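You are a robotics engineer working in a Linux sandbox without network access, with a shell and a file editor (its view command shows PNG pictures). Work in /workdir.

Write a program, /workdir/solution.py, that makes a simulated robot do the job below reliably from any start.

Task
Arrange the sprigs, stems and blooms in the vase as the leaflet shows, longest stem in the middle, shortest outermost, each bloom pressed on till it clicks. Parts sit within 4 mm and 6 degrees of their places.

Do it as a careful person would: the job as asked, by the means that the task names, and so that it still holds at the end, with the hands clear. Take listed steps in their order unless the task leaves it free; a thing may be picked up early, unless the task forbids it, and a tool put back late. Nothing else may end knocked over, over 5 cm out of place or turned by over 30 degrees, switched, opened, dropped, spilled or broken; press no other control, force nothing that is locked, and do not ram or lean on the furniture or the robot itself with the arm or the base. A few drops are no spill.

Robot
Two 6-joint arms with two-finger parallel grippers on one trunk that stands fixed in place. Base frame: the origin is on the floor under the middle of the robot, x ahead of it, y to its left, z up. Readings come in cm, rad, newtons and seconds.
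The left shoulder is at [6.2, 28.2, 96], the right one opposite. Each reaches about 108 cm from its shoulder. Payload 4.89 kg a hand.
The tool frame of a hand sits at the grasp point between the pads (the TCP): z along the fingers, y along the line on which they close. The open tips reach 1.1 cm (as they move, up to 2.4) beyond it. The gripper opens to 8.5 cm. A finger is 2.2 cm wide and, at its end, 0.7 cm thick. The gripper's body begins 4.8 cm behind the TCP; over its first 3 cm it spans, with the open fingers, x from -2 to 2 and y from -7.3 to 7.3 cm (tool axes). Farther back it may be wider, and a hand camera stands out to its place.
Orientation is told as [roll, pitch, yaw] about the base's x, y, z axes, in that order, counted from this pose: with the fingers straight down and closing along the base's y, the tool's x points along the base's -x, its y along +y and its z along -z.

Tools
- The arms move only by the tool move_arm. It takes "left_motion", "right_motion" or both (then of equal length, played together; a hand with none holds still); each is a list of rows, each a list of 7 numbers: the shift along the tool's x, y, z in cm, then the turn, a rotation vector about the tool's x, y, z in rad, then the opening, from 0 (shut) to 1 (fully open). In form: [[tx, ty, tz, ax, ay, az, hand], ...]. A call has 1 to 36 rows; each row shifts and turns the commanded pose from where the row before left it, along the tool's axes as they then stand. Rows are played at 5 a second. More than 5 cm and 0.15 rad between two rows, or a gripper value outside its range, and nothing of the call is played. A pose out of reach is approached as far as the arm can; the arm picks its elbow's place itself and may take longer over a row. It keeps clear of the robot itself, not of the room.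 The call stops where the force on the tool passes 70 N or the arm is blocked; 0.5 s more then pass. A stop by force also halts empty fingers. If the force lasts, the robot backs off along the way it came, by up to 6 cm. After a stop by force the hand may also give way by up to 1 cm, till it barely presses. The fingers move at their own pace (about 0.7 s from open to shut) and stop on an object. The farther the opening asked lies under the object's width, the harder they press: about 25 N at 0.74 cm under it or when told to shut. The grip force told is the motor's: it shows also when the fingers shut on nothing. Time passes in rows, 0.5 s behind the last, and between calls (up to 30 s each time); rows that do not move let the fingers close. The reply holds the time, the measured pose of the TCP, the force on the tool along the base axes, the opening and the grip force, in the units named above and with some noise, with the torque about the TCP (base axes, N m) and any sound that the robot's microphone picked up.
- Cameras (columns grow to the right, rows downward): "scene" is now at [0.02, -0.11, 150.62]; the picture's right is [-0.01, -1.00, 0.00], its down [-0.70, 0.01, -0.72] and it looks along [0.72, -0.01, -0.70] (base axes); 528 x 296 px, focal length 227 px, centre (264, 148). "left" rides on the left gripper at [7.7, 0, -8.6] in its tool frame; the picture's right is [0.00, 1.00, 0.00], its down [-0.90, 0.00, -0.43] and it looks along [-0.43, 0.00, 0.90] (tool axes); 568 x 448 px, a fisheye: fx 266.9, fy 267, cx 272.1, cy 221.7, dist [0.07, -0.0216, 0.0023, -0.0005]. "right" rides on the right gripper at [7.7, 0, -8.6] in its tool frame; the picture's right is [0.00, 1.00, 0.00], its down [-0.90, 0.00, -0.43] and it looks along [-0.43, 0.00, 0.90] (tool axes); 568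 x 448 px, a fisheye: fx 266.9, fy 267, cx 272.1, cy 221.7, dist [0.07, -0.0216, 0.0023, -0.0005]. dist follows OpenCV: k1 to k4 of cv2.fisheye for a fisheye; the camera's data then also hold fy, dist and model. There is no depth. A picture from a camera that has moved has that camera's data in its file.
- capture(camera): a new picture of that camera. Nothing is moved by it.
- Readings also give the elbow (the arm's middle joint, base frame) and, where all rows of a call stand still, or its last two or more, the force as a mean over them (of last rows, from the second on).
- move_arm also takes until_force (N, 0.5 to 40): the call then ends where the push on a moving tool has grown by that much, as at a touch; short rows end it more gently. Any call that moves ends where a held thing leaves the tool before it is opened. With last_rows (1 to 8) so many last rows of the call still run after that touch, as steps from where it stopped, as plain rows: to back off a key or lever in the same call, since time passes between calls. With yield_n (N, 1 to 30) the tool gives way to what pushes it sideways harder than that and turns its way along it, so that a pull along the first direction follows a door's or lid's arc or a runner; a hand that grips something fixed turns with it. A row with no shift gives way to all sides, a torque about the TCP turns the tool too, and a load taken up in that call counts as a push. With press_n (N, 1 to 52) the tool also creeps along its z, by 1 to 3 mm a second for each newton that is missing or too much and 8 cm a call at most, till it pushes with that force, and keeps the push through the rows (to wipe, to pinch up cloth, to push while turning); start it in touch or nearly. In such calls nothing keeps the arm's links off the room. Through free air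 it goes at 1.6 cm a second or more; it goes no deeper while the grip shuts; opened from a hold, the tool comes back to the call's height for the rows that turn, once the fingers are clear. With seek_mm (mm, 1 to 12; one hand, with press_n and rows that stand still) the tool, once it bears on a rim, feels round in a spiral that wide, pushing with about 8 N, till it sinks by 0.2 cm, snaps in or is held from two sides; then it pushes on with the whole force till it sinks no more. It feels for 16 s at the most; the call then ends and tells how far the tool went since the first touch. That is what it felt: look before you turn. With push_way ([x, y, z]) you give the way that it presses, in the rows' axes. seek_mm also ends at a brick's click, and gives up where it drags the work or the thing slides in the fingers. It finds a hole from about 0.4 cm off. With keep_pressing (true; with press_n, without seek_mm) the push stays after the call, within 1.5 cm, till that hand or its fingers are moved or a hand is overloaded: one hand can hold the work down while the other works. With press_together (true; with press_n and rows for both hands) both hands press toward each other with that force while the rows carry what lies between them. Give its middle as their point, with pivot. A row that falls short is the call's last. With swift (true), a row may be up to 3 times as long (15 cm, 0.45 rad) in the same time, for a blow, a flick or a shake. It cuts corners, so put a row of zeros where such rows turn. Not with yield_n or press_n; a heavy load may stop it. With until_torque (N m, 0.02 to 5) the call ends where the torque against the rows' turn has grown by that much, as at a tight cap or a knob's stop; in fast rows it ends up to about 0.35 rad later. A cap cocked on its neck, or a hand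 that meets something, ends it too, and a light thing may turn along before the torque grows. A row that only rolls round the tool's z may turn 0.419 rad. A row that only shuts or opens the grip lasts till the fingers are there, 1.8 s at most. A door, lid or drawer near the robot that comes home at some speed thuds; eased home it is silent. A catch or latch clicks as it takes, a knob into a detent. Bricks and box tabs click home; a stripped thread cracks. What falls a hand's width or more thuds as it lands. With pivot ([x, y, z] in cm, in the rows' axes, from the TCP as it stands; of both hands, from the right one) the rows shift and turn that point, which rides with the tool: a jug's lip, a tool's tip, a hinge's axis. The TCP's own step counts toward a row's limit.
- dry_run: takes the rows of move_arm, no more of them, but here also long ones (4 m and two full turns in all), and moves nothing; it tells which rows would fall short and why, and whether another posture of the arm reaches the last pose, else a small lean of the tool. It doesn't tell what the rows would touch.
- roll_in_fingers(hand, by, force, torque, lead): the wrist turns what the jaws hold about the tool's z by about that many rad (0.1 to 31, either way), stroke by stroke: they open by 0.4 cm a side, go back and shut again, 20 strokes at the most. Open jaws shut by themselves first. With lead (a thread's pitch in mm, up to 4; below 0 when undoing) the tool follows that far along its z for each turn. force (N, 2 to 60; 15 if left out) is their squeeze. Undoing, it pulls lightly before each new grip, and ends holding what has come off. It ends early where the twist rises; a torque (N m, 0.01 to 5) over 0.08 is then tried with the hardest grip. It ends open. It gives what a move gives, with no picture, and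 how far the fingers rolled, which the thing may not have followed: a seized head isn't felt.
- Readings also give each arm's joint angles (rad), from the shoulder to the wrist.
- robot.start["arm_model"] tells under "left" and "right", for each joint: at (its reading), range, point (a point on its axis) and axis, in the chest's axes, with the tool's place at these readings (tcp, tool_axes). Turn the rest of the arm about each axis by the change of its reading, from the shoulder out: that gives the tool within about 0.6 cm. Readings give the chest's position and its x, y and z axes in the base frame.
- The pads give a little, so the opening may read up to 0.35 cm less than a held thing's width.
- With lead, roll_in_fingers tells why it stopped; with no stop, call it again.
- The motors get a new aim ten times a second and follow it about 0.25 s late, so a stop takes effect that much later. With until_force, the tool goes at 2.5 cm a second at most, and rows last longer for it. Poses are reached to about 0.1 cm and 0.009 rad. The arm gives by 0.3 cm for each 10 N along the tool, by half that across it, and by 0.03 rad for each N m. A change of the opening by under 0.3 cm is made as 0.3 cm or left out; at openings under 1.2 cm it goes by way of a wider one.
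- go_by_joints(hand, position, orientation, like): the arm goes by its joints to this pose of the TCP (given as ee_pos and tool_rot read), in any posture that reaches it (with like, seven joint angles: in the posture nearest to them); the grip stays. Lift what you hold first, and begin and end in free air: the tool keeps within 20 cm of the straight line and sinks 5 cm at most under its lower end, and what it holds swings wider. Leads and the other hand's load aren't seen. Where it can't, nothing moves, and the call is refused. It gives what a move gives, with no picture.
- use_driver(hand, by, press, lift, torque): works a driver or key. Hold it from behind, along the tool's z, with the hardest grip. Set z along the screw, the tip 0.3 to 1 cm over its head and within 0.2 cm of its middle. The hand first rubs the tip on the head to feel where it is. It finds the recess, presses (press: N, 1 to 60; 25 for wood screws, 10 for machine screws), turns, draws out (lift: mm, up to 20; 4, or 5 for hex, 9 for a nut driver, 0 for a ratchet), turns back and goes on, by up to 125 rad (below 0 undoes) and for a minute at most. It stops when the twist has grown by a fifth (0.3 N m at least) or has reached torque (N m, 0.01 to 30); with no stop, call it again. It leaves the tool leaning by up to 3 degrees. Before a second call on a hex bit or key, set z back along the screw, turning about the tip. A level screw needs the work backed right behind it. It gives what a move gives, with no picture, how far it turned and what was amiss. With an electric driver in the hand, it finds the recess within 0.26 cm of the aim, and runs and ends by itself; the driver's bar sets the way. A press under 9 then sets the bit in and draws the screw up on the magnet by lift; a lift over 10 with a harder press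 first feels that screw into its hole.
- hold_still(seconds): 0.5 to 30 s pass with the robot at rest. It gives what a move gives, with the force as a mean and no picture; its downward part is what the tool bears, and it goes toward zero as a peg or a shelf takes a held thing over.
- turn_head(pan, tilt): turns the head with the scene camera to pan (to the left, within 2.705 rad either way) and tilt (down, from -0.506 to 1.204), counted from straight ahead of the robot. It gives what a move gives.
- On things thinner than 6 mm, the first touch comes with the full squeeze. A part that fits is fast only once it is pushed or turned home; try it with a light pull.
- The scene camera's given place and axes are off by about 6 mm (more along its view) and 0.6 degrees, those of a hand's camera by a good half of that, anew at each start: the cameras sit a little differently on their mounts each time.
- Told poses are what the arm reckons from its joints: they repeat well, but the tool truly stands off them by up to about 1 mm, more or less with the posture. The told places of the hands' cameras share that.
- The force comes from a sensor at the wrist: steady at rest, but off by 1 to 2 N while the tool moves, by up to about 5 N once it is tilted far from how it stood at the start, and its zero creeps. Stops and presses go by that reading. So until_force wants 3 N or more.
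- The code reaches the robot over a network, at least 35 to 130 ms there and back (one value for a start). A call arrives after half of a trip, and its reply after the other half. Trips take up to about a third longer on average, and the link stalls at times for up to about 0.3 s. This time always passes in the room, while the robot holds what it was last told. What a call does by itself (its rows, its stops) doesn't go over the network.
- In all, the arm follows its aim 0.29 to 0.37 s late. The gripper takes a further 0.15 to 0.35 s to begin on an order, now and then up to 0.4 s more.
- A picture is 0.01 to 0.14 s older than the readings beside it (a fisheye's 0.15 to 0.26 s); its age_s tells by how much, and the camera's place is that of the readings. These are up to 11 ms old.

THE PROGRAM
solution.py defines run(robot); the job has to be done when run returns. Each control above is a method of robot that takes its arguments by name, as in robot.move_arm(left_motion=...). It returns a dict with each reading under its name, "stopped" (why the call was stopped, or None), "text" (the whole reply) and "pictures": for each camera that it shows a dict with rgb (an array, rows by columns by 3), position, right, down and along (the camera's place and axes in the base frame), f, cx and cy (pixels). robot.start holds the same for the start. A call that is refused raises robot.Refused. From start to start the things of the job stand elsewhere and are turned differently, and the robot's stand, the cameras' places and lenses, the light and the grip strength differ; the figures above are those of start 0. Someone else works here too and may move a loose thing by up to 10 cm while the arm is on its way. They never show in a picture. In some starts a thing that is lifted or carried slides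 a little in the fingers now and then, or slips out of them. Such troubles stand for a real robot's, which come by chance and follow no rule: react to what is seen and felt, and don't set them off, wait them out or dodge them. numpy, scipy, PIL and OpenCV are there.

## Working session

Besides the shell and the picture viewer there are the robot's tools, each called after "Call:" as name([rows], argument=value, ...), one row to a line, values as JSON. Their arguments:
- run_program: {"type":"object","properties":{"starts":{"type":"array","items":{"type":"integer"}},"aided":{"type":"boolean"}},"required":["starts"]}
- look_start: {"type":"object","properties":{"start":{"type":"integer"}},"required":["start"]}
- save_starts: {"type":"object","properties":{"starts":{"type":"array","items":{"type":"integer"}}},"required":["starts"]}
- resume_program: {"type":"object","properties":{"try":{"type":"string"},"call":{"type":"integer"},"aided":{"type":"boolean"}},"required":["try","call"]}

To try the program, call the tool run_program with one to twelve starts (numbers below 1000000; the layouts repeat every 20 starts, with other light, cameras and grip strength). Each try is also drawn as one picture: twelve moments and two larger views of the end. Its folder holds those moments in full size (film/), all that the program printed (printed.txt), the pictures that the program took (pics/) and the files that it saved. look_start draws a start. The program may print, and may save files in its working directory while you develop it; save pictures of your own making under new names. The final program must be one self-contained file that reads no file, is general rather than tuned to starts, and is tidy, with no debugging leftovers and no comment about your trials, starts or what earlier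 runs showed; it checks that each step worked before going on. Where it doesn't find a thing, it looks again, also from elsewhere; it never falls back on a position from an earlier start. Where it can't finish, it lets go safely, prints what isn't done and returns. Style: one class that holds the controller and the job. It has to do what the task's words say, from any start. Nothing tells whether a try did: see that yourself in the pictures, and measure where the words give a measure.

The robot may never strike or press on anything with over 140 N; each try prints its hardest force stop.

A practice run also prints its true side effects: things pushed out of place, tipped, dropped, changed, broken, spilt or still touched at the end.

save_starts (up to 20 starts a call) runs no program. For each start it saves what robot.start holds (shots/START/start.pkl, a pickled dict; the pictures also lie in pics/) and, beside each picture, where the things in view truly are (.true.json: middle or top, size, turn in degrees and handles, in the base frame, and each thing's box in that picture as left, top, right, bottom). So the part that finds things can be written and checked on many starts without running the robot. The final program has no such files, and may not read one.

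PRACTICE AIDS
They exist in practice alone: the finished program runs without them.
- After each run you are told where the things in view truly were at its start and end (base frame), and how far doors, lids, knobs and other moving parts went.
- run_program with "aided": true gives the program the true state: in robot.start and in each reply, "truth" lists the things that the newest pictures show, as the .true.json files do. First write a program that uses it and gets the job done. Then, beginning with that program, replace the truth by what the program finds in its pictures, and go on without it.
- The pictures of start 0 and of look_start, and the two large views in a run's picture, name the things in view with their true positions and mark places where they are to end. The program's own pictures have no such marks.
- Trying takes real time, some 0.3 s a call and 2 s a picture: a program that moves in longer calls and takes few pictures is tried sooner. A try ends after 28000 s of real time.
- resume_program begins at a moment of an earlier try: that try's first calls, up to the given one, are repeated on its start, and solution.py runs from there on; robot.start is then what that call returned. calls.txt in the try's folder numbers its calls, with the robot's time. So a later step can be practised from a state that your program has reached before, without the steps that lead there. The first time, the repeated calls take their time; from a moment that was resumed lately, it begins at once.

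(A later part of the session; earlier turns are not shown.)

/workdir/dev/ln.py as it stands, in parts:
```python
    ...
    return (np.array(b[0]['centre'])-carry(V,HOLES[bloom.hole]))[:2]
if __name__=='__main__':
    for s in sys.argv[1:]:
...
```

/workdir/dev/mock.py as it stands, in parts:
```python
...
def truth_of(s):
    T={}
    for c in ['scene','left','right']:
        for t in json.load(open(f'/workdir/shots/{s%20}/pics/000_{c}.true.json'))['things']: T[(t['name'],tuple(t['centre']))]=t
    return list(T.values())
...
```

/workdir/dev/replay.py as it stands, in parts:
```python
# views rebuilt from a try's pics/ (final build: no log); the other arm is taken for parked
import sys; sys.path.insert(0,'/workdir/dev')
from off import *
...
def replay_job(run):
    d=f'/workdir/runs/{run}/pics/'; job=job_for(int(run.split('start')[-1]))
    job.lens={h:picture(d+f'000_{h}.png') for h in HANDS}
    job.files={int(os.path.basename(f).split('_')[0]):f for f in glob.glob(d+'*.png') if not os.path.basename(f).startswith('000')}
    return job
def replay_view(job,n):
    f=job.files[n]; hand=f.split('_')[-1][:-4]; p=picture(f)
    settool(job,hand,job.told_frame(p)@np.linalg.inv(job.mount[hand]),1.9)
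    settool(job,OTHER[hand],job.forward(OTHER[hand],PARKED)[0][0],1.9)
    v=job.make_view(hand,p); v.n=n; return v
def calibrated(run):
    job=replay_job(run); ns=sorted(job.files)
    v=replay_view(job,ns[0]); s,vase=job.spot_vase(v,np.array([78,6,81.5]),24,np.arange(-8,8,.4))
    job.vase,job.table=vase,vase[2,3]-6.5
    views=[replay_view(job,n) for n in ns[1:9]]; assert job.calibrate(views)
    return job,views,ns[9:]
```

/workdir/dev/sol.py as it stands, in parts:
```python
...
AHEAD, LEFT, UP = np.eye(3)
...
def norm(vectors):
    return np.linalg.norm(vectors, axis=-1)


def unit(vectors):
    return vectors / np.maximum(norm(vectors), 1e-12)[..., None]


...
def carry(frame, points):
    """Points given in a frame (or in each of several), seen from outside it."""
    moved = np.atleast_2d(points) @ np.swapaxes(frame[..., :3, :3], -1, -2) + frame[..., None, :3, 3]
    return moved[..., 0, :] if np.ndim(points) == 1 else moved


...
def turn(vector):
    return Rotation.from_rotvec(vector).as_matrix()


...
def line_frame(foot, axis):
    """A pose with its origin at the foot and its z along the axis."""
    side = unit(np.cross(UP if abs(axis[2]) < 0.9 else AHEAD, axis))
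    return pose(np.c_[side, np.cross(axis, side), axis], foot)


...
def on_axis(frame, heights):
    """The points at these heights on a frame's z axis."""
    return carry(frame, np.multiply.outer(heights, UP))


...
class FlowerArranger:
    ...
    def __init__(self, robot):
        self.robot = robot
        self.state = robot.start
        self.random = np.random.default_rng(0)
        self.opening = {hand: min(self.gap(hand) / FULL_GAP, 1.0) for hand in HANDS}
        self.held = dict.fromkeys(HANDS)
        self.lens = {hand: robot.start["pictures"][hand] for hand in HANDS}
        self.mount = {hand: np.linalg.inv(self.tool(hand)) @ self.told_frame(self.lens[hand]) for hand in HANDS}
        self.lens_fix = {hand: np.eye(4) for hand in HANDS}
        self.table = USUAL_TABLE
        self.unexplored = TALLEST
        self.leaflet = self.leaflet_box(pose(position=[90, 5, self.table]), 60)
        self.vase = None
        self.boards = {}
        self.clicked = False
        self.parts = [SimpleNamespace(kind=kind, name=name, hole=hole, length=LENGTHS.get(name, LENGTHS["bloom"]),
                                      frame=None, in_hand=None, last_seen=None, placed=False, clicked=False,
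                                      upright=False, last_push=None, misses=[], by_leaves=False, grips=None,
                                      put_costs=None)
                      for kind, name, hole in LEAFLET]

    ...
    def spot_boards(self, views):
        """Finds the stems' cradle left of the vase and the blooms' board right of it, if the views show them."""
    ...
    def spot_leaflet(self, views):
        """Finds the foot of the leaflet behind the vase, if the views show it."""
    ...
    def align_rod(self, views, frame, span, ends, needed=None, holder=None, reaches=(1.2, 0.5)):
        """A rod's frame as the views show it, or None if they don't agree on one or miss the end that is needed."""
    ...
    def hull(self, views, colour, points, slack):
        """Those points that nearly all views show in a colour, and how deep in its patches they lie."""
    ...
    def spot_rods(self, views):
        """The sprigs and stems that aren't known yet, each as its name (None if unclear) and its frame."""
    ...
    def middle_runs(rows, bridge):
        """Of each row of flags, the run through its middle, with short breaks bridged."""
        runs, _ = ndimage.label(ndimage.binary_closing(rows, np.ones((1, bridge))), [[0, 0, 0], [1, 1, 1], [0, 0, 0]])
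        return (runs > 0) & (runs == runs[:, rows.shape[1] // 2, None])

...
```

```bash
mkdir -p /tmp/cls && cd /workdir && cat > dev/cls1.py <<'E'
# stage 1: replay the first survey of many tries, keep what fit_rod was asked
import sys; sys.path.insert(0,'/workdir/dev')
from replay import *
import mock
runs=sorted(os.path.basename(d) for d in glob.glob('/workdir/runs/0*') if d.split('/')[-1][:3] in('017','018','021','024','025','026','030'))[::-1]
for run in runs[int(sys.argv[1])::2]:
    t0=time.time()
    try: job,views,ns=calibrated(run)
    except Exception as e: print(run,'no calib',repr(e)); continue
    views+=[replay_view(job,n) for n in ns[:4]]; ns=ns[4:]
    if not job.spot_boards(views): print(run,'no boards'); continue
    job.spot_leaflet(views)
    views+=[replay_view(job,n) for n in ns[:6]]
    job.spot_boards(views)
    calls=[]; orig=job.fit_rod
    def hook(views,line):
        r=orig(views,line); calls.append((line,r)); return r
    job.fit_rod=hook; job.spot_rods(views); del job.fit_rod
    st={k:v for k,v in job.__dict__.items() if k in('vase','table','lens_fix','boards','leaflet')}
    pickle.dump(dict(state=st,ns=[v.n for v in views],calls=calls),open(f'/tmp/cls/{run}.pkl','wb'))
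    print(run,[r[0] for _,r in calls],round(time.time()-t0),flush=True)
E
(OMP_NUM_THREADS=1 python3 dev/cls1.py 0 > /tmp/cls/a.txt 2>&1 &) ; sleep 3; OMP_NUM_THREADS=1 timeout 560 python3 dev/cls1.py 1 > /tmp/cls/b.txt 2>&1; cat /tmp/cls/a.txt /tmp/cls/b.txt | cut -c1-220
```

```text
030_start79 ['long', 'medium', 'sprig', 'sprig', 'sprig', 'short', 'sprig', 'medium'] 22
030_start77 ['long', 'sprig', 'medium', 'medium', 'sprig', 'sprig', 'short', 'short', 'sprig'] 25
030_start75 ['long', 'sprig', 'medium', 'sprig', 'medium', 'sprig', 'short', 'short', 'medium'] 24
030_start73 ['sprig', 'sprig', 'medium', 'long', 'sprig', 'medium', 'short', 'short', None, 'sprig', None, None] 25
030_start71 ['long', 'sprig', 'sprig', 'medium', 'medium', 'sprig', 'short', 'short'] 23
026_start69 ['long', 'medium', 'medium', 'sprig', 'sprig', 'sprig', 'short', 'short'] 24
026_start67 ['sprig', 'long', 'medium', 'sprig', 'sprig', None, 'short', 'short', None] 23
026_start65 ['sprig', 'long', 'medium', 'sprig', 'sprig', 'short', 'short', None] 25
026_start63 ['long', 'medium', 'medium', 'sprig', 'sprig', 'short', 'sprig', 'short'] 25
026_start61 ['sprig', 'long', 'sprig', 'medium', 'medium', 'sprig', 'short', 'short'] 25
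025_start59 ['long', 'medium', 'sprig', 'sprig', 'medium', 'short', 'sprig', 'short'] 25
025_start56 ['long', 'sprig', 'sprig', 'medium', 'sprig', 'medium', 'short', 'short', None] 26
025_start52 ['long', 'sprig', 'medium', 'sprig', 'sprig', 'medium', 'short', 'short'] 27
025_start46 ['medium', 'long', 'sprig', 'sprig', 'medium', 'sprig', 'short', 'short'] 25
025_start42 ['long', 'sprig', 'sprig', 'medium', 'sprig', 'short', 'short', None, None] 27
024_start37 ['long', 'sprig', 'medium', 'sprig', 'sprig', 'medium', 'short', 'short'] 25
024_start34 ['sprig', 'long', 'medium', 'medium', 'sprig', None, 'short', 'short', None] 27
024_start30 ['long', 'sprig', 'medium', 'sprig', 'sprig', 'short', 'short', 'sprig', None] 26
024_start28 ['sprig', 'sprig', 'long', 'medium', 'medium', 'sprig', 'short', 'short'] 26
024_start25 ['sprig', 'long', 'medium', 'sprig', 'sprig', 'short', 'medium', 'short'] 26
024_start23 ['long', 'medium', 'sprig', 'medium', 'sprig', 'short', 'short', 'sprig'] 25
021_start38 ['long', 'sprig', 'medium', 'medium', 'sprig', 'short', 'sprig', 'short'] 26
030_start78 ['long', 'sprig', 'medium', 'sprig', 'medium', None, 'short', 'short', None] 23
030_start76 ['long', 'sprig', 'medium', 'sprig', 'medium', 'sprig', 'short', 'short'] 23
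030_start74 ['sprig', 'long', 'medium', 'medium', 'sprig', 'sprig', 'short', 'short', None] 23
030_start72 ['sprig', 'long', 'medium', 'medium', 'sprig', 'sprig', 'short', 'short'] 23
030_start70 ['sprig', 'long', 'sprig', 'medium', 'sprig', 'short', 'short', None, None] 24
026_start68 ['sprig', 'long', 'sprig', 'medium', 'medium', 'sprig', 'short', 'short'] 24
026_start66 ['sprig', 'medium', 'long', 'sprig', 'sprig', 'medium', 'short', 'short'] 23
026_start64 ['long', 'medium', 'sprig', 'sprig', 'sprig', 'short', None, 'short', None, None] 25
026_start62 ['long', 'sprig', 'medium', 'sprig', 'sprig', None, 'short', 'short', None, 'sprig', None] 26
026_start60 ['long', 'sprig', 'medium', 'sprig', 'medium', 'sprig', 'short', 'short'] 25
025_start58 ['sprig', 'long', 'sprig', 'medium', 'medium', 'sprig', 'short', 'short'] 27
025_start54 ['long', 'sprig', 'medium', 'sprig', 'medium', 'sprig', 'short', 'short', None] 26
025_start51 ['sprig', 'long', 'sprig', 'medium', 'medium', 'sprig', 'short', 'short'] 26
025_start44 ['long', 'sprig', 'medium', 'medium', 'sprig', 'short', 'short', 'sprig', 'sprig', None] 27
025_start40 ['sprig', 'long', 'medium', 'medium', 'sprig', 'short', 'sprig', None] 25
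024_start35 ['sprig', 'long', 'sprig', 'medium', 'medium', 'sprig', 'short', 'short'] 26
024_start33 ['sprig', 'long', 'medium', 'medium', 'sprig', 'sprig', 'short', 'short'] 26
024_start29 ['medium', 'long', 'sprig', 'sprig', 'sprig', 'medium', 'short', 'short'] 26
024_start27 ['long', 'sprig', 'sprig', 'medium', 'medium', 'sprig', 'short', 'short'] 25
024_start24 ['long', 'sprig', 'sprig', 'sprig', 'medium', 'short', 'short', None] 27
024_start21 ['sprig', 'medium', 'long', 'sprig', 'sprig', 'medium', 'short', 'short'] 25
021_start34 ['sprig', 'long', 'medium', 'medium', 'sprig', 'sprig', 'short', 'short'] 26
```

```bash
cd /workdir && sleep 200; cat /tmp/cls/a.txt /tmp/cls/b.txt | wc -l; pgrep -f cls1; cat > dev/cls2.py <<'E'
# stage 2: features of every rod that fit_rod was asked about, with the truth
import sys; sys.path.insert(0,'/workdir/dev')
from replay import *
import mock
def load(run):
    d=pickle.load(open(f'/tmp/cls/{run}.pkl','rb')); job=replay_job(run); job.__dict__.update(d['state'])
    return job,[replay_view(job,n) for n in d['ns']],d['calls']
def truth(run,line):
    best=(9,'?')
    for t in mock.truth_of(int(run.split('start')[-1])):
        if 'sprig' in t['name'] or 'flower stem' in t['name']:
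            d=norm(line-np.array(t['centre'])).min()
            if d<best[0]: best=(d,t['name'].replace('leaf ','').split()[0]+('|' if t['tilt']<30 else '-'))
    return best[1] if best[0]<1.6 else '?'
RUNS=sorted(os.path.basename(f)[:-4] for f in glob.glob('/tmp/cls/*.pkl'))[::-1]
if __name__=='__main__':
  out=[]
  for run in RUNS[int(sys.argv[1])::2]:
    job,views,calls=load(run)
    for line,(name,_) in calls:
        rough, half = line_frame(line.mean(0), unit(line[-1] - line[0])), norm(line[-1] - line[0]) / 2
        frame = job.align_rod(views, rough, (-half, half), []); aligned=frame is not None
        frame = rough if frame is None else frame
        marks = np.arange(-15, 15, 0.1)
        points, depth = job.hull(views, "green", on_axis(frame, marks), 0.0)
        girth = np.zeros(len(marks))
        girth[np.rint(((points - frame[:3, 3]) @ frame[:3, 2] - marks[0]) / 0.1).astype(int)] = depth + 1e-3
        run_ = job.middle_runs(girth[None] > 0, 25)[0]
        marks, girth = marks[run_], girth[run_]
        rec=dict(run=run,truth=truth(run,line),name=name,aligned=aligned,marks=marks,girth=girth,frame=frame,line=line,off={})
        if len(marks)>=10:
            for r in (0.7,1.0,1.4):
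                ring=r*turn(np.outer(np.arange(24)*np.pi/12,UP))[:,:,0]
                pts=carry(frame,(ring+np.multiply.outer(marks[::2],UP)[:,None]).reshape(-1,3))
                p,d=job.hull(views,'green',pts,0.0)
                rec['off'][r]=(carry(np.linalg.inv(frame),p).reshape(-1,3),d)
        out.append(rec)
    print(run,flush=True)
  pickle.dump(out,open(f'/tmp/cls_f{sys.argv[1]}.pk','wb'))
E
(OMP_NUM_THREADS=1 python3 dev/cls2.py 0 > /tmp/cls/a2.txt 2>&1 &) ; sleep 3; OMP_NUM_THREADS=1 timeout 360 python3 dev/cls2.py 1 > /tmp/cls/b2.txt 2>&1; tail -3 /tmp/cls/a2.txt /tmp/cls/b2.txt
```

```text
52tail: option used in invalid context -- 3
```

```bash
cd /workdir && sleep 20; tail -n 3 /tmp/cls/a2.txt; tail -n 3 /tmp/cls/b2.txt; tail -n 5 /tmp/cls/a.txt;  tail -n 5 /tmp/cls/b.txt; ls /tmp/cls_f*; cat > /tmp/c3.py <<'E'
import pickle,numpy as np,collections
np.set_printoptions(precision=2,suppress=True,linewidth=200)
R=sum((pickle.load(open(f'/tmp/cls_f{i}.pk','rb')) for i in (0,1)),[])
print(collections.Counter((r['truth'],r['name']) for r in R))
for r in R:
    g=r['girth']; r['n']=len(g); r['g10']=np.sort(g)[-10] if len(g)>=10 else 0
    for k in (.7,1.,1.4):
        r[k]=(r['off'][k][1]>0.1).sum() if r['off'] else 0
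for t in sorted(set(r['truth'] for r in R)):
    S=[r for r in R if r['truth']==t and r['n']>=60]
    print(t,len(S))
    if S:
      for k in ('n','g10',.7,1.,1.4): print('   ',k,np.percentile([r[k] for r in S],[0,2,10,50,90,98,100]))
for r in R:
    if r['n']>=60 and r['name'] and r['truth'][:-1]!=r['name']: print(r['run'],r['truth'],r['name'],r['aligned'],r['n'],round(r['g10'],2),r[.7],r[1.],r[1.4],r['line'][[0,-1]].ravel())
E
python3 /tmp/c3.py
```

```text
018_start26
018_start21
017_start23
018_start23
017_start26
017_start21
018_start23 ['long', 'medium', 'medium', 'sprig', 'sprig', 'sprig', 'short', 'short'] 25
018_start21 ['sprig', 'long', 'sprig', 'medium', 'sprig', 'medium', 'short', 'short'] 27
017_start26 ['sprig', 'sprig', 'long', 'medium', 'sprig', None, 'sprig', 'short', 'long'] 25
017_start23 ['long', 'medium', 'medium', 'sprig', 'sprig', 'sprig', 'short', 'short', None, None] 27
017_start21 ['sprig', 'long', 'medium', 'sprig', 'medium', 'sprig', 'short', 'short'] 26
024_start29 ['medium', 'long', 'sprig', 'sprig', 'sprig', 'medium', 'short', 'short'] 26
024_start27 ['long', 'sprig', 'sprig', 'medium', 'medium', 'sprig', 'short', 'short'] 25
024_start24 ['long', 'sprig', 'sprig', 'sprig', 'medium', 'short', 'short', None] 27
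024_start21 ['sprig', 'medium', 'long', 'sprig', 'sprig', 'medium', 'short', 'short'] 25
021_start34 ['sprig', 'long', 'medium', 'medium', 'sprig', 'sprig', 'short', 'short'] 26
/tmp/cls_f0.pk
/tmp/cls_f1.pk
Counter({('short-', 'short'): 100, ('medium-', 'medium'): 96, ('sprig|', 'sprig'): 85, ('sprig-', 'sprig'): 67, ('long-', 'long'): 52, ('?', None): 13, ('medium-', None): 12, ('?', 'sprig'): 8, ('short-', None): 3, ('sprig|', None): 2, ('short-', 'sprig'): 1, ('sprig-', None): 1, ('?', 'long'): 1})
? 12
    n [ 60.    61.54  67.3   91.   104.6  150.24 163.  ]
    g10 [0.1  0.1  0.12 0.46 0.61 0.72 0.75]
    0.7 [  0.    0.    2.  308.5 458.4 525.5 542. ]
    1.0 [  0.    0.    0.5 160.  275.9 321.  332. ]
    1.4 [  0.     0.     0.2   75.   136.4  155.38 160.  ]
long- 52
    n [157.   158.04 160.   162.   164.   164.98 165.  ]
    g10 [0.15 0.16 0.18 0.21 0.23 0.24 0.31]
    0.7 [ 0.    0.    0.    0.   20.4  47.58 75.  ]
    1.0 [0. 0. 0. 0. 2. 4. 4.]
    1.4 [0.   0.   0.   0.   0.   1.98 6.  ]
medium- 107
    n [ 63.   64.  127.2 132.  134.  135.  136. ]
    g10 [0.16 0.16 0.18 0.21 0.24 0.29 0.3 ]
    0.7 [  0.     0.     0.     1.    45.   112.52 127.  ]
    1.0 [ 0.    0.    0.    0.    5.   16.04 40.  ]
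    1.4 [ 0.    0.    0.    0.    0.    7.64 24.  ]
short- 104
    n [ 85.    92.36 100.   103.   104.   105.   106.  ]
    g10 [0.16 0.17 0.18 0.2  0.24 0.26 0.34]
    0.7 [ 0.   0.   0.   0.  22.4 62.4 75. ]
    1.0 [0. 0. 0. 0. 3. 5. 8.]
    1.4 [0. 0. 0. 0. 0. 2. 4.]
sprig- 67
    n [ 96.    96.    99.   102.   105.   106.68 108.  ]
    g10 [0.42 0.44 0.51 0.65 0.8  0.83 0.85]
    0.7 [244.   253.28 306.2  434.   486.4  531.16 560.  ]
    1.0 [ 81.    95.32 127.6  231.   289.4  306.08 334.  ]
    1.4 [  4.    11.04  39.    90.   140.4  156.36 166.  ]
sprig| 87
    n [65. 67. 74. 80. 87. 92. 93.]
    g10 [0.28 0.34 0.41 0.56 0.69 0.74 0.79]
    0.7 [129.  169.8 224.6 294.  406.6 469.  531. ]
    1.0 [ 44.    53.6  104.2  170.   236.8  275.52 322.  ]
    1.4 [  4.     5.    22.6   52.    98.8  142.36 151.  ]
030_start79 short- sprig True 106 0.34 67 5 0 [76.5  54.4  76.56 87.6  54.4  76.56]
030_start77 ? sprig True 105 0.51 467 282 139 [104.65   3.53  75.1   99.58  10.12  77.64]
030_start75 ? sprig True 101 0.6 381 164 67 [ 94.84  13.24  74.96 103.97   6.96  74.38]
030_start73 ? sprig False 70 0.4 295 176 80 [ 88.16 -31.08  76.78  84.46 -22.94  85.66]
024_start30 ? sprig True 101 0.75 542 332 160 [88.22 12.98 77.29 87.87  4.55 75.18]
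025_start44 ? sprig True 93 0.56 366 221 113 [93.    3.38 77.61 93.   -4.15 75.56]
024_start35 ? sprig True 100 0.61 307 155 42 [ 94.88  13.31  74.96 103.87   6.81  74.46]
017_start26 ? sprig False 89 0.38 310 170 77 [ 85.02 -28.35  85.64  87.24 -36.49  80.46]
017_start26 ? sprig False 67 0.52 320 156 73 [ 84.1  -21.17  85.66  85.45 -27.45  80.73]
017_start26 ? long True 163 0.17 20 5 2 [85.79 40.15 75.33 76.02 38.52 75.33]
```

```bash
cd /workdir && cat > /tmp/c4.py <<'E'
exec(open('/tmp/c3.py').read().split('for t in sorted')[0])
for r in R:
    if r['n']<60: continue
    m=r['marks']
    for k in (.7,1.,1.4):
      p,d=r['off'][k]
      for th in (0.,.1,.2):
        ends=[((np.abs(p[:,2]-e)<4.2)&(d>th)).sum() for e in m[[0,-1]]]
        r[f'e{k}_{th}']=max(ends); r[f'o{k}_{th}']=min(ends)
G={'stem':[r for r in R if r['n']>=60 and r['truth'][:2] not in('sp','?')],'sprig':[r for r in R if r['n']>=60 and r['truth'][:2]=='sp']}
for key in [f'e{k}_{th}' for k in (.7,1.,1.4) for th in (0.,.1,.2)]+['o1.0_0.1']:
    print(key,'stem',np.sort([r[key] for r in G['stem']])[-8:],'sprig',np.sort([r[key] for r in G['sprig']])[:8], np.sort([r[key] for r in G['sprig']])[-4:])
for r in sorted(G['stem'],key=lambda r:-r['e1.0_0.1'])[:5]+sorted(G['sprig'],key=lambda r:r['e1.0_0.1'])[:6]: print(r['run'],r['truth'],r['name'],r['aligned'],r['n'],round(r['g10'],2),r['e1.0_0.1'],r['o1.0_0.1'],r['line'][[0,-1]].ravel())
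print('unaligned'); 
for r in R:
    if not r['aligned']: print(r['run'],r['truth'],r['name'],r['n'],round(r['g10'],2),r.get('e1.0_0.1'),r.get('o1.0_0.1'),r['line'][[0,-1]].ravel())
E
python3 /tmp/c4.py
```

```text
Counter({('short-', 'short'): 100, ('medium-', 'medium'): 96, ('sprig|', 'sprig'): 85, ('sprig-', 'sprig'): 67, ('long-', 'long'): 52, ('?', None): 13, ('medium-', None): 12, ('?', 'sprig'): 8, ('short-', None): 3, ('sprig|', None): 2, ('short-', 'sprig'): 1, ('sprig-', None): 1, ('?', 'long'): 1})
e0.7_0.0 stem [67 69 71 72 73 73 74 79] sprig [133 160 167 180 187 200 207 213] [434 436 436 452]
e0.7_0.1 stem [36 39 39 45 48 48 52 56] sprig [129 159 167 179 187 196 199 212] [428 431 433 447]
e0.7_0.2 stem [0 0 0 0 1 1 1 9] sprig [ 65 139 150 151 154 168 169 169] [399 402 406 419]
e1.0_0.0 stem [31 31 31 33 34 35 35 43] sprig [49 50 59 59 71 87 90 96] [286 286 288 301]
e1.0_0.1 stem [ 5  5  5  5  6  8 18 18] sprig [44 50 55 59 69 81 86 94] [277 279 280 284]
e1.0_0.2 stem [0 0 0 0 0 0 1 1] sprig [16 23 34 38 39 62 69 72] [242 244 250 263]
e1.4_0.0 stem [ 6  7  8  8  9  9 10 12] sprig [ 4  4  4  5  7 12 14 16] [140 141 150 151]
e1.4_0.1 stem [2 2 3 4 4 7 8 9] sprig [ 4  4  4  5  5 10 12 13] [139 139 148 150]
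e1.4_0.2 stem [0 0 0 0 0 0 0 0] sprig [0 1 3 3 4 4 5 5] [126 129 132 133]
o1.0_0.1 stem [2 2 3 3 3 4 4 5] sprig [0 0 0 0 0 0 0 0] [59 66 70 77]
030_start75 medium- medium True 133 0.23 18 2 [95.76 48.47 75.88 83.54 42.08 76.46]
030_start75 medium- medium True 134 0.23 18 4 [86.39 43.59 75.07 95.51 48.15 75.07]
018_start26 medium- medium True 136 0.25 8 0 [74.12 45.96 76.25 87.79 47.91 76.25]
030_start70 medium- None True 63 0.2 6 5 [73.25 57.76 76.25 79.77 56.72 76.25]
026_start66 short- short True 104 0.28 5 0 [76.29 41.66 76.54 86.94 43.44 76.54]
030_start78 sprig| None True 83 0.28 44 0 [ 89.7  -19.22  85.86  89.7  -18.48  76.89]
024_start28 sprig| sprig True 74 0.63 50 1 [ 90.   -18.2   78.67  90.   -18.2   85.27]
021_start28 sprig| sprig True 69 0.57 55 4 [ 90.   -18.2   78.66  90.   -18.2   85.26]
021_start32 sprig| sprig True 72 0.55 59 0 [ 84.9  -23.6   77.11  84.9  -23.6   85.51]
024_start25 sprig| sprig True 77 0.57 69 1 [ 85.2  -31.7   85.55  85.2  -31.7   76.85]
030_start70 sprig- sprig True 99 0.68 81 0 [ 74.28  -4.2   75.35  81.63 -12.11  75.35]
unaligned
030_start75 sprig| sprig 83 0.6 214 27 [ 94.8  -18.2   85.87  94.8  -18.2   77.17]
030_start73 sprig- sprig 108 0.63 233 2 [ 98.39 -12.59  74.39  89.66  -5.32  75.36]
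030_start73 ? sprig 70 0.4 148 101 [ 88.16 -31.08  76.78  84.46 -22.94  85.66]
030_start73 ? None 42 0.21 None None [ 87.37 -31.1   74.77  86.65 -34.34  83.78]
030_start73 ? None 0 0 None None [ 86.55 -27.67  79.62  87.05 -30.14  75.19]
030_start73 ? None 87 0.2 53 47 [ 86.18 -26.64  83.49  87.81 -30.73  78.58]
025_start56 sprig| sprig 79 0.68 239 37 [ 90.3 -26.9  77.8  90.3 -26.9  85.9]
025_start56 ? None 0 0 None None [86.59 42.21 82.6  79.07 44.26 82.6 ]
025_start52 sprig| sprig 72 0.58 156 8 [ 84.9  -23.9   76.85  84.9  -23.9   85.85]
025_start52 sprig| sprig 80 0.4 176 6 [ 85.2  -31.7   85.85  85.2  -31.7   76.85]
024_start34 ? None 47 0.33 None None [ 90.96 -25.98  85.39  93.38 -29.21  80.95]
017_start23 ? None 47 0.07 None None [90.6  33.7  81.02 84.   33.7  81.02]
017_start23 ? None 53 0.04 None None [85.2  37.3  81.02 92.1  37.3  81.02]
030_start78 ? None 46 0.26 None None [ 88.7  -19.    84.92  90.52 -20.82  80.18]
026_start68 sprig| sprig 74 0.66 176 12 [ 90.   -18.2   85.84  90.   -18.2   77.44]
026_start64 ? None 57 0.09 None None [82.5  47.2  80.78 89.4  47.2  80.78]
026_start62 sprig- sprig 104 0.42 141 14 [93.14 10.26 74.43 99.73  1.32 74.43]
025_start54 ? None 36 0.11 None None [87.6  44.84 80.51 93.26 44.17 80.51]
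024_start24 sprig- None 51 0.24 None None [93.3   4.26 77.5  93.3  -2.7  75.64]
017_start26 ? sprig 89 0.38 87 75 [ 85.02 -28.35  85.64  87.24 -36.49  80.46]
017_start26 ? sprig 67 0.52 124 121 [ 84.1  -21.17  85.66  85.45 -27.45  80.73]
017_start26 sprig| sprig 67 0.35 127 66 [ 85.18 -31.7   85.53  85.65 -31.7   77.15]
```

```bash
cd /workdir && cat src/20_arms.py | sed -n 60,318p
```

```text
        """How far the finger tips lie beyond the TCP."""
        return np.sqrt(5.72 ** 2 - (gap / 2 - 0.55) ** 2) - 3.32

    def hand_balls(self, gap):
        """Balls in the tool's frame that cover the gripper and, as the last four, its camera."""
        tip, pad = self.tip_reach(gap), gap / 2
        finger = [(0.75, pad + 0.37, tip - 0.35, 0.38), (0.25, pad + 0.37, tip - 0.35, 0.38)]
        finger += [(0.45, pad + 0.68, tip - back, 0.7) for back in (1.3, 2.3, 3.3)]
        finger += [(0.5, pad + 0.9, tip - 4.6, 1.0), (0.8, pad / 2 + 1.2, tip / 2 - 5.7, 1.15),
                   (0.0, 2.0, -7.2, 2.4), (0.9, 0.0, -6.1, 1.4)]
        finger += map(tuple, np.linspace((0.55, pad + 2.3, tip - 5.1, 1.08), (0.75, 5.9, -7.3, 1.35), 5))
        balls = {(sx * x, sy * y, z, radius) for x, y, z, radius in finger for sx in (-1, 1) for sy in (-1, 1)}
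        body = [(0, 0, z, radius) for z, radius in ((-11.2, 4.1), (-15, 4.2), (-19.5, 4.6), (-24.2, 5), (-27.7, 4.8))]
        body += [(-4.3, y, z, 1.8) for y in (-0.9, 0.9) for z in (-9.5, -11.5)] + [(5, 0, -11.8, 1.8)]
        camera = [(x, y, z, 2.0) for x, z in ((7.4, -10.4), (9.2, -9.5)) for y in (-1, 1)]
        return np.array(sorted(balls) + body + camera)

    def arm_balls(self, hand, joints, gap=None, load=True):
        """For rows of joint angles: all balls of the arm, the hand and, if asked, what it holds."""
        tools, links = self.forward(hand, joints)
        local = self.hand_balls(self.gap(hand) if gap is None else gap)
        if load and self.held[hand]:
            local = np.vstack([self.part_balls(self.held[hand], self.held[hand].in_hand), local])
        return np.concatenate([links, carry_balls(tools, local)], 1)

    # ---------------------------------------------------------------- clearances

    @staticmethod
    def between(balls, others):
        """The least distance between two sets of balls, for each row of sets."""
        if not others.shape[-2]:
            return np.full(len(balls), np.inf)
        balls, others = balls.astype(np.float32), others.astype(np.float32)
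        others = np.broadcast_to(others, (len(balls),) + others.shape[-2:])
        least = []
        for first in range(0, len(balls), 64):
            a, b = balls[first:first + 64], others[first:first + 64]
            origin = a[:, -1:, :3]
            gaps = distances(a[..., :3] - origin, b[..., :3] - origin) - a[..., 3, None] - b[:, None, :, 3]
            least.append(gaps.min((1, 2)))
        return np.concatenate(least) if least else np.zeros(0)

    @staticmethod
    def from_box(balls, frame, half):
        beyond = np.abs(carry(np.linalg.inv(frame), balls[..., :3])) - half
        return norm(np.maximum(beyond, 0)) + np.minimum(beyond.max(-1), 0) - balls[..., 3]

    def from_fixtures(self, balls):
        """The distance from the boxes, and from the table or the unexplored space over it."""
        gaps = balls[..., 2] - self.table - self.unexplored - balls[..., 3]
        for frame, half in self.boxes():
            gaps = np.minimum(gaps, self.from_box(balls, frame, half))
        return gaps.min(-1)

    def standing_balls(self, without=()):
        """The balls of all parts whose places are known and that no hand holds."""
        balls = [self.part_balls(part, part.frame) for part in self.parts
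                 if part.frame is not None and not any(part is skipped for skipped in without)]
        return np.vstack(balls + [np.zeros((0, 4))])

    def links_apart(self, arm, other):
        """The least distance between the links of either arm and all of the other one."""
        return np.minimum(self.between(arm[:, LINKS], other), self.between(arm, other[:, LINKS]))

    def from_things(self, balls, without=()):
        return np.minimum(self.from_fixtures(balls), self.between(balls, self.standing_balls(without)))

    def leeway(self, balls, without=()):
        """How far sets of balls lie from the parts, and from those boxes that rise over the balls' middles."""
        gaps = [self.between(balls, self.standing_balls(without))]
        for frame, half in self.boxes():
            beside = carry(np.linalg.inv(frame), balls[..., :3])[..., 2] < half[2]
            gaps.append(np.where(beside, self.from_box(balls, frame, half), np.inf).min(-1))
        return np.min(gaps, axis=0)

    def room(self, postures):
        """The clearance of both arms (rows of 2 x 6 angles) from the things and from each other.

        The hands also have to stay ahead of the trunk, and what they hold over the table.
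        """
        arms, gaps = [], []
        for index, hand in enumerate(HANDS):
            still = not np.ptp(postures[:, index], axis=0).any()
            arm = self.arm_balls(hand, postures[:1 if still else None, index])
            gap = np.minimum(self.from_things(arm), arm[:, LINKS.stop:, 0].min(1) - 20)
            if self.held[hand]:
                gap = np.minimum(gap, MARGIN + self.over_table(arm[:, LINKS.stop + 6]))
            arms.append(arm)
            gaps.append(gap)
        gaps.append(self.between(*sorted(arms, key=len, reverse=True)) - 0.5)
        return np.stack(np.broadcast_arrays(*gaps), 1)

    # ---------------------------------------------------------------- moving

    def tool(self, hand):
        rotation = Rotation.from_euler("xyz", self.state[hand + "_tool_rot"]).as_matrix()
        return pose(rotation * [-1, 1, -1], self.state[hand + "_ee_pos"])

    def joints(self, hand):
        return np.delete(self.state[hand + "_joint angles"], 2)

    def gap(self, hand):
        return self.state[hand + "_finger_gap"]

    def rows(self, hand, tools):
        """Rows that lead from the present pose through the given ones."""
        path = np.concatenate([[self.tool(hand)], tools])
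        steps = np.linalg.inv(path[:-1]) @ path[1:]
        turns = Rotation.from_matrix(steps[:, :3, :3]).as_rotvec()
        return np.c_[steps[:, :3, 3], turns, np.full(len(steps), self.opening[hand])].tolist()

    def play(self, motions, rest=0, **options):
        """Plays rows for one or both hands. Tells whether they ran without a stop."""
        motions = {hand: rows + [[0.0] * 6 + [self.opening[hand]]] * rest for hand, rows in motions.items()}
        for first in range(0, max(map(len, motions.values())), 36):
            try:
                self.state = self.robot.move_arm(
                    **{hand + "_motion": rows[first:first + 36] for hand, rows in motions.items()}, **options)
            except self.robot.Refused:
                return False
            heard = [line for line in self.state["text"].splitlines() if line.startswith("heard")]
            self.clicked |= any("snap" in line or "click" in line for line in heard)
            if self.state["stopped"]:
                return False
        return True

    def straight(self, hand, goal, step=ROW_SHIFT):
        """Evenly spaced poses on the straight way from the tool to a goal."""
        start = self.tool(hand)
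        shift = goal[:3, 3] - start[:3, 3]
        twist = Rotation.from_matrix(goal[:3, :3] @ start[:3, :3].T).as_rotvec()
        count = int(max(norm(shift) / step, norm(twist) / ROW_TURN)) + 1
        share = np.arange(1, count + 1)[:, None] / count
        return pose(turn(share * twist) @ start[:3, :3], start[:3, 3] + share * shift)

    def slide(self, hand, goal, step=ROW_SHIFT, rest=0, **options):
        return self.play({hand: self.rows(hand, self.straight(hand, goal, step))}, rest, **options)

    def settle(self, hand, goal, point=np.zeros(3)):
        """Brings a point of the tool exactly to where a near goal has it. Tells whether it got there.

        The arm leaves out very small steps, so each correction goes by way of a short rise.
        """
        free = self.slide(hand, goal, 0.7, rest=1)
        for corrections_left in range(5, -1, -1):
            off = carry(goal, point) - carry(self.tool(hand), point)
            log('   settle', off)
            if not free or not corrections_left or norm(off[:2]) < 0.045:
                break
            free = self.play({hand: self.rows(hand, shifted(self.tool(hand), 0.7 * off + [0.35 * UP, 0 * UP]))}, rest=1)
        return free and norm(off) < 0.3

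    def set_gap(self, hand, gap):
        opening = float(np.clip(gap / FULL_GAP, 0, 1))
        if opening != self.opening[hand]:
            self.opening[hand] = opening
            self.play({hand: []}, rest=1)

    def spaced(self, start, end, fineness=1):
        """Postures on the line between two, as far apart as a row may go."""
        share = np.linspace(0, 1, 25)
        line = start + share[:, None, None] * (end - start)
        cost = np.abs(np.diff(line, axis=0)).max((1, 2)) / 0.2
        for index, hand in enumerate(HANDS):
            tools = self.forward(hand, line[:, index])[0]
            cost = np.maximum(cost, norm(np.diff(tools[:, :3, 3], axis=0)) / ROW_SHIFT)
            cost = np.maximum(cost, turn_between(tools[:-1], tools[1:]) / ROW_TURN)
        total = np.r_[0, np.cumsum(cost + 1e-9)]
        marks = np.linspace(0, total[-1], int(total[-1] * fineness) + 2)[1:]
        return start + np.interp(marks, total, share)[:, None, None] * (end - start)

    def route(self, start, goal, effort):
        """Corner postures of a free way for both arms, or None. An arm that is at its goal stays there."""
        ends = np.array([start, goal])
        end_room = self.room(ends)
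        moving = np.abs(goal - start).max(1) > 1e-6

        def free_part(a, b):
            line = self.spaced(a, b, 3)
            away = np.abs(line[:, None] - ends).max(3)
            away = np.concatenate([away, away.max(2, keepdims=True)], 2)
            needed = np.minimum(MARGIN, (end_room - 0.15 + 4 * away).min(1))
            fine = np.all(self.room(line) >= needed, axis=1)
            return line if fine.all() else line[:fine.argmin()]

        def free(a, b):
            line = free_part(a, b)
            return len(line) > 0 and np.allclose(line[-1], b)

        if free(start, goal):
            return [goal]
        trees = [[[end]] + [[end, step] for step in self.retreats(end, moving) if free(end, step)] for end in ends]
        joined = sorted(((a, b) for a in trees[0] for b in trees[1]),
                        key=lambda pair: np.abs(np.diff(pair[0] + pair[1][::-1], axis=0)).max((1, 2)).sum())
        way = next((a + b[::-1] for a, b in joined if free(a[-1], b[-1])), None)
        for attempt in range(effort):
            if way:
                break
            mix = self.random.dirichlet([0.6, 0.6, 0.6], 2)
            aim = mix[:, :1] * start + mix[:, 1:2] * goal + mix[:, 2:] * PARKED + self.random.normal(0, 0.25, (2, 6))
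            aim = np.where(moving[:, None], np.clip(aim, JOINT_LOW + 0.1, JOINT_HIGH - 0.1), start)
            grown = {}
            for side in (attempt % 2, 1 - attempt % 2):
                branch = min(trees[side], key=lambda way: np.abs(way[-1] - aim).sum())
                line = free_part(branch[-1], aim)
                if len(line) < 2:
                    break
                grown[side] = branch + [line[-1]]
                trees[side].append(grown[side])
                if len(grown) == 2 and np.allclose(line[-1], aim):
                    way = grown[0] + grown[1][-2::-1]
                aim = line[-1]
        if not way:
            return None
        corners, at = [], 0
        while at < len(way) - 1:
            at = next(later for later in range(len(way) - 1, at, -1) if later == at + 1 or free(way[at], way[later]))
            corners.append(way[at])
        return corners

    def retreats(self, posture, moving):
        """Postures with the moving hands drawn back or raised."""
        options = []
        for back, rise in ((0, 7), (6, 0), (5, 9), (12, 3), (9, 17), (20, 10)):
            option = posture.copy()
            for index in np.flatnonzero(moving):
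                tool = self.backed(self.forward(HANDS[index], posture[index])[0][0], back)
                tries = self.inverse(HANDS[index], shifted(tool, rise * UP - np.outer((0, 3, 6, 10), AHEAD)))
                option[index] = next((joints for joints in tries if np.isfinite(joints[0])), option[index])
            if np.any(option != posture):
                options.append(option)
        return options

    def travel(self, goals, rest=1, effort=400):
        """Brings one or both hands to joint angles by a free way. Tells whether they got there."""
        start = np.array([self.joints(hand) for hand in HANDS])
        goal = np.array([goals.get(hand, start[index]) for index, hand in enumerate(HANDS)])
        corners = self.route(start, goal, effort) if np.isfinite(goal).all() else None
        if corners is None:
            return False
        legs = [self.spaced(a, b) for a, b in zip([start] + corners, corners)]
        line = np.concatenate([np.concatenate([leg, leg[-1:]]) for leg in legs])[:-1]
        tools = {hand: self.forward(hand, line[:, index])[0] for index, hand in enumerate(HANDS) if hand in goals}
        if not self.play({hand: self.rows(hand, way) for hand, way in tools.items()}, rest):
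            return False
        return all(norm(self.tool(hand)[:3, 3] - way[-1, :3, 3]) < 1 for hand, way in tools.items())

    def park(self, hand):
        """Takes a hand out of the way."""
        return np.abs(self.joints(hand) - PARKED).max() < 0.45 or self.travel({hand: PARKED})

    def bring(self, hand, joints):
        """Brings one hand to joint angles with the other one out of the way."""
        self.park(OTHER[hand])
        return self.travel({hand: joints}, rest=2)

    def bring_to(self, hand, tool):
        return self.bring(hand, self.inverse(hand, tool)[0])
```

```bash
cd /workdir && cat src/70_plan.py; cat dev/ed.py dev/final.py
```

```text
    # ---------------------------------------------------------------- planning grips

    @staticmethod
    def width(part):
        return 4.82 if part.kind == "bloom" else 2.6 if part.by_leaves else 2 * ROD_RADIUS

    def grips(self, part):
        """Ways to hold a part, as its poses in the tool's frame, how awkward each is and how insecure."""
        slants = np.radians(np.arange(-120, 121, 15))
        if part.kind == "bloom":
            height, slant, depth = combinations([2.7], np.radians(np.arange(-165, 181, 15)), (0.6, 1.1))
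            cost = np.where(np.abs(slant) < 1.7, 0.8 * np.abs(slant) + 0.3 * (1.1 - depth), np.inf)
        elif part.by_leaves:
            height, slant, depth = combinations((8.6, 9.1, 9.6), slants, (1.2, 1.7, 2.1, 2.5))
            cost = np.abs(np.cos(slant)) + 0.5 * depth + 0.5 * np.abs(height - 9.1)
        elif part.kind == "sprig":
            height, slant, depth = combinations((1.3, 2.2, 3.2, 4.0, 4.6, 5.2), slants, (1.2, 1.8, 2.1))
            cost = 0 * depth
        else:
            middle = part.length / 2
            heights = 2.0, middle - 2, middle + 2, part.length - 2.6, part.length - 1.8
            height, slant, depth = combinations(heights, slants, (1.3, 1.8, 2.15))
            cost = 0.5 * np.abs(slant)
        axes = turn(np.outer(slant, LEFT)) * [-1, 1, -1]
        grips = pose(axes, depth[:, None] * UP - height[:, None] * axes[:, :, 2])
        balls = self.part_balls(part, grips)
        hand = self.hand_balls(self.width(part) + JAW_PLAY * part.by_leaves)
        free = self.between(balls, hand) > -0.12
        insecure = np.interp(depth, (1.3, 1.8, 2.1), (0, 0.4, 3)) * (not part.by_leaves)
        if part.kind == "sprig" and not part.by_leaves:
            insecure += 5 * np.maximum(0.3 - self.between(balls[:, -3:], hand), 0)
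        return grips[free], cost[free], insecure[free]

    @staticmethod
    def around(frame, grips, count=24):
        """The tool's poses on a part, for each grip and each turn about the part's axis."""
        turns = pose(turn(np.outer(np.arange(count) * 2 * np.pi / count, UP)))
        return frame @ turns @ np.linalg.inv(grips)[:, None]

    def stage_costs(self, hand, part, stages):
        """What it costs to pass through stages (tool poses, finger gap, least clearance, clearance wished)."""
        shape = stages[0][0].shape[:-2]
        joints = [self.inverse(hand, tools) for tools, *_ in stages]
        steady = np.abs(np.array(joints) - joints[0]).max((0, 2)) < 1.0
        cost = np.where(steady, self.strain(joints[0]), np.inf)
        for (_, gap, least, wished), angles in zip(stages, joints):
            live = np.isfinite(cost)
            if live.any():
                balls = self.arm_balls(hand, angles[live], gap, load=False)
                room = self.from_things(balls, [part])
                far = np.minimum(self.from_things(balls[:, LINKS], [part]), self.from_things(balls[:, BODY], [part]))
                tight = 2 * np.maximum(wished - room, 0) + 8 * np.maximum(0.12 - room, 0)
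                stretch = np.maximum(0.55 - angles[live, 2], 0)
                cost[live] += np.where((room > least) & (far > 0.8), tight + stretch, np.inf)
        return cost.reshape(shape)

    def best_hand(self, part, stages, extra):
        """The least cost of such stages with an extra cost for each pose, the hand, and the index of the pose."""
        tools, options = stages[0][0], []
        for hand in HANDS:
            far = np.nan_to_num(np.abs(self.inverse(hand, tools) - self.joints(hand)).max(1)).reshape(tools.shape[:-2])
            costs = self.stage_costs(hand, part, stages) + extra + 0.2 * far
            options.append((costs.min(), hand, np.unravel_index(costs.argmin(), costs.shape)))
        return min(options)

    @staticmethod
    def backed(tools, by):
        return shifted(tools, -by * tools[..., :3, 2])

    def pick_costs(self, hand, part, grips):
        tools = self.around(part.frame, grips, 48)
        closed, opened = self.width(part), self.width(part) + JAW_PLAY
        return tools, self.stage_costs(hand, part, [
            (tools, closed, -0.12, 0.3), (tools, opened, -0.18, 0.5), (self.backed(tools, 2.5), opened, 0.1, 0.6),
            (self.backed(tools, APPROACH), opened, 0.6, 1.0), (shifted(tools, 2 * UP), closed, 0.0, 0.3),
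            (shifted(tools, LIFT * UP), closed, 0.3, 0.5)])

    def put_costs(self, hand, part, grips, mouth, count=24):
        """The tool's poses that bring a part to its mouth, and their costs."""
        tools = self.around(mouth, grips, count)
        closed, opened = self.width(part), self.width(part) + JAW_PLAY / 2
        stages = [(shifted(tools, rise * UP), closed, 0.15, 0.7) for rise in np.linspace(-STROKES[part.kind], HOVER, 4)]
        stages += [(self.backed(stages[0][0], back), opened, 0.1, 0.7) for back in (0, 2.5, APPROACH)]
        crossing = np.maximum(tools[..., 1, 2] * (1 if hand == "left" else -1), 0)
        return tools, self.stage_costs(hand, part, stages) + 1.5 * crossing

    def meetings(self, part, giving, takings):
        """The taker's poses in the giver's frame for each of its grips, and how far the hands keep apart."""
        relative = self.around(giving, takings, 12)
        closed, opened = self.hand_balls(self.width(part)), self.hand_balls(self.width(part) + JAW_PLAY)
        flat = relative.reshape(-1, 4, 4)
        room = np.full(len(flat), np.inf)
        for taker, back, giver in ((opened, 0, opened), (opened, 2.5, closed), (opened, APPROACH, closed),
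                                   (closed, 0, opened - [0, 0, 2.5, 0]), (closed, 0, opened - [0, 0, APPROACH, 0])):
            live = room > 0.3
            room[live] = np.minimum(room[live], self.between(carry_balls(self.backed(flat[live], back), taker), giver))
        return relative, room.reshape(relative.shape[:2])

    def takings(self, part, giving, grips, put_costs):
        """The best poses, in the giver's frame, for a hand that takes a part over to put it, and their costs."""
        best = cheapest(put_costs, 60)
        relative, room = self.meetings(part, giving, grips[best])
        costs = np.where(room > 0.3, put_costs[best, None] + 2 * np.maximum(1 - room, 0), np.inf).ravel()
        best = cheapest(costs, 40)
        return relative.reshape(-1, 4, 4)[best], costs[best]

    def meeting_place(self, giver, part, relative, costs):
        """A posture for the giver, low over the table, in which the other hand reaches one of the relative poses."""
        count = 9000
        places = self.random.uniform([62, -20, self.table + 12], [92, 32, self.table + 32], (count, 3))
        tools = pose(Rotation.random(count, random_state=self.random).as_matrix(), places)
        middles = on_axis(tools @ part.in_hand, part.length / 2)
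        giving = self.inverse(giver, tools)
        leaving = self.inverse(giver, self.backed(tools, APPROACH))
        usable = np.isfinite(giving[:, 0] + leaving[:, 0]) & (self.over_table(middles) > 2)
        tools, giving, middles = tools[usable], giving[usable], middles[usable]
        takers = tools[:, None] @ relative
        taking, waiting = (self.inverse(OTHER[giver], poses).reshape(len(tools), -1, 6)
                           for poses in (takers, self.backed(takers, APPROACH)))
        shadows = np.c_[middles[:, :2], np.tile([self.table + 1, 0], (len(middles), 1))]
        over_vase = self.from_box(shadows, *self.boxes()[-1]) < 7
        place_costs = self.strain(giving) + 0.2 * np.abs(giving - self.joints(giver)).max(1)
        place_costs += 0.03 * (middles[:, 2] - self.table) + 0.7 * over_vase
        total = costs + self.strain(taking) + place_costs[:, None]
        total[~(np.abs(taking - waiting).max(-1) < 1)] = np.inf
        for index in cheapest(total, 1500):
            row, column = np.unravel_index(index, total.shape)
            arms = self.arm_balls(giver, giving[row]), self.arm_balls(OTHER[giver], waiting[row, column], FULL_GAP / 3)
            if all(self.from_things(arm)[0] > 2 * MARGIN for arm in arms) and self.links_apart(*arms)[0] > 2 * MARGIN:
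                return giving[row]
        return None

    def plan_pick(self, part):
        """The cheapest way to a part's place: its cost, and the hand and the tool's pose that pick the part."""
        grips, awkward, insecure = self.grips(part)
        part.grips, part.put_costs, picks = grips, {}, []
        for hand in HANDS:
            part.put_costs[hand] = awkward + insecure
            if not part.by_leaves:
                part.put_costs[hand] += self.put_costs(hand, part, grips, self.mouth_of(part))[1].min(1)
            tools, costs = self.pick_costs(hand, part, grips)
            costs += insecure[:, None] + self.random.uniform(0, 0.05, costs.shape)
            picks += [(row.min(), hand, index, tools[index, row.argmin()]) for index, row in enumerate(costs)]
        direct = [(cost + part.put_costs[hand][index], hand, tool) for cost, hand, index, tool in picks]
        best = min(direct, key=lambda way: way[0])
        for cost, hand, index, tool in sorted(picks, key=lambda pick: pick[0])[:30]:
            onward = part.put_costs[OTHER[hand]]
            if cost + HAND_OVER_COST + onward.min() < best[0] - 0.1:
                cost += HAND_OVER_COST + self.takings(part, grips[index], grips, onward)[1].min(initial=np.inf)
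                best = min(best, (cost, hand, tool), key=lambda way: way[0])
        return best

def sub(name,*pairs):
    import glob
    p=glob.glob(f'/workdir/src/{name}*')[0]; s=open(p).read()
    for a,b in zip(pairs[::2],pairs[1::2]):
        assert s.count(a)==1,(name,s.count(a),a)
        s=s.replace(a,b)
    open(p,'w').write(s)
def method(name,fn,new):
    """replace a whole method"""
    import glob,re
    p=glob.glob(f'/workdir/src/{name}*')[0]; s=open(p).read()
    m=re.search(r'(    @staticmethod\n)?    def '+fn+r'\(.*?\n\n(?=    (def |@|# ---))|(    @staticmethod\n)?    def '+fn+r'\(.*\Z',s,re.S); assert m,fn
    s=s[:m.start()]+(new.strip('\n')+'\n\n' if new.strip() else '')+s[m.end():]
    open(p,'w').write(s)
import glob,re,ast
s=''.join(open(f).read() for f in sorted(glob.glob('/workdir/src/*.py')))
s=''.join(l for l in s.splitlines(True) if not re.match(r'\s*(for part in parts: )?log\(',l))
assert not re.search(r'(?<![\w.])log\(',s)
s=re.sub(r'\n+def run\(robot\):','\n\n\ndef run(robot):',s)
s=re.sub(r'\n{3,}(    )',r'\n\n\1',s)
s=re.sub(r'([^\n])\n(    # -{20})',r'\1\n\n\2',s)
ast.parse(s); open('/workdir/solution.py','w').write(s.rstrip()+'\n'); print(s.count('\n'),'lines; longest',max(map(len,s.split('\n'))))
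```

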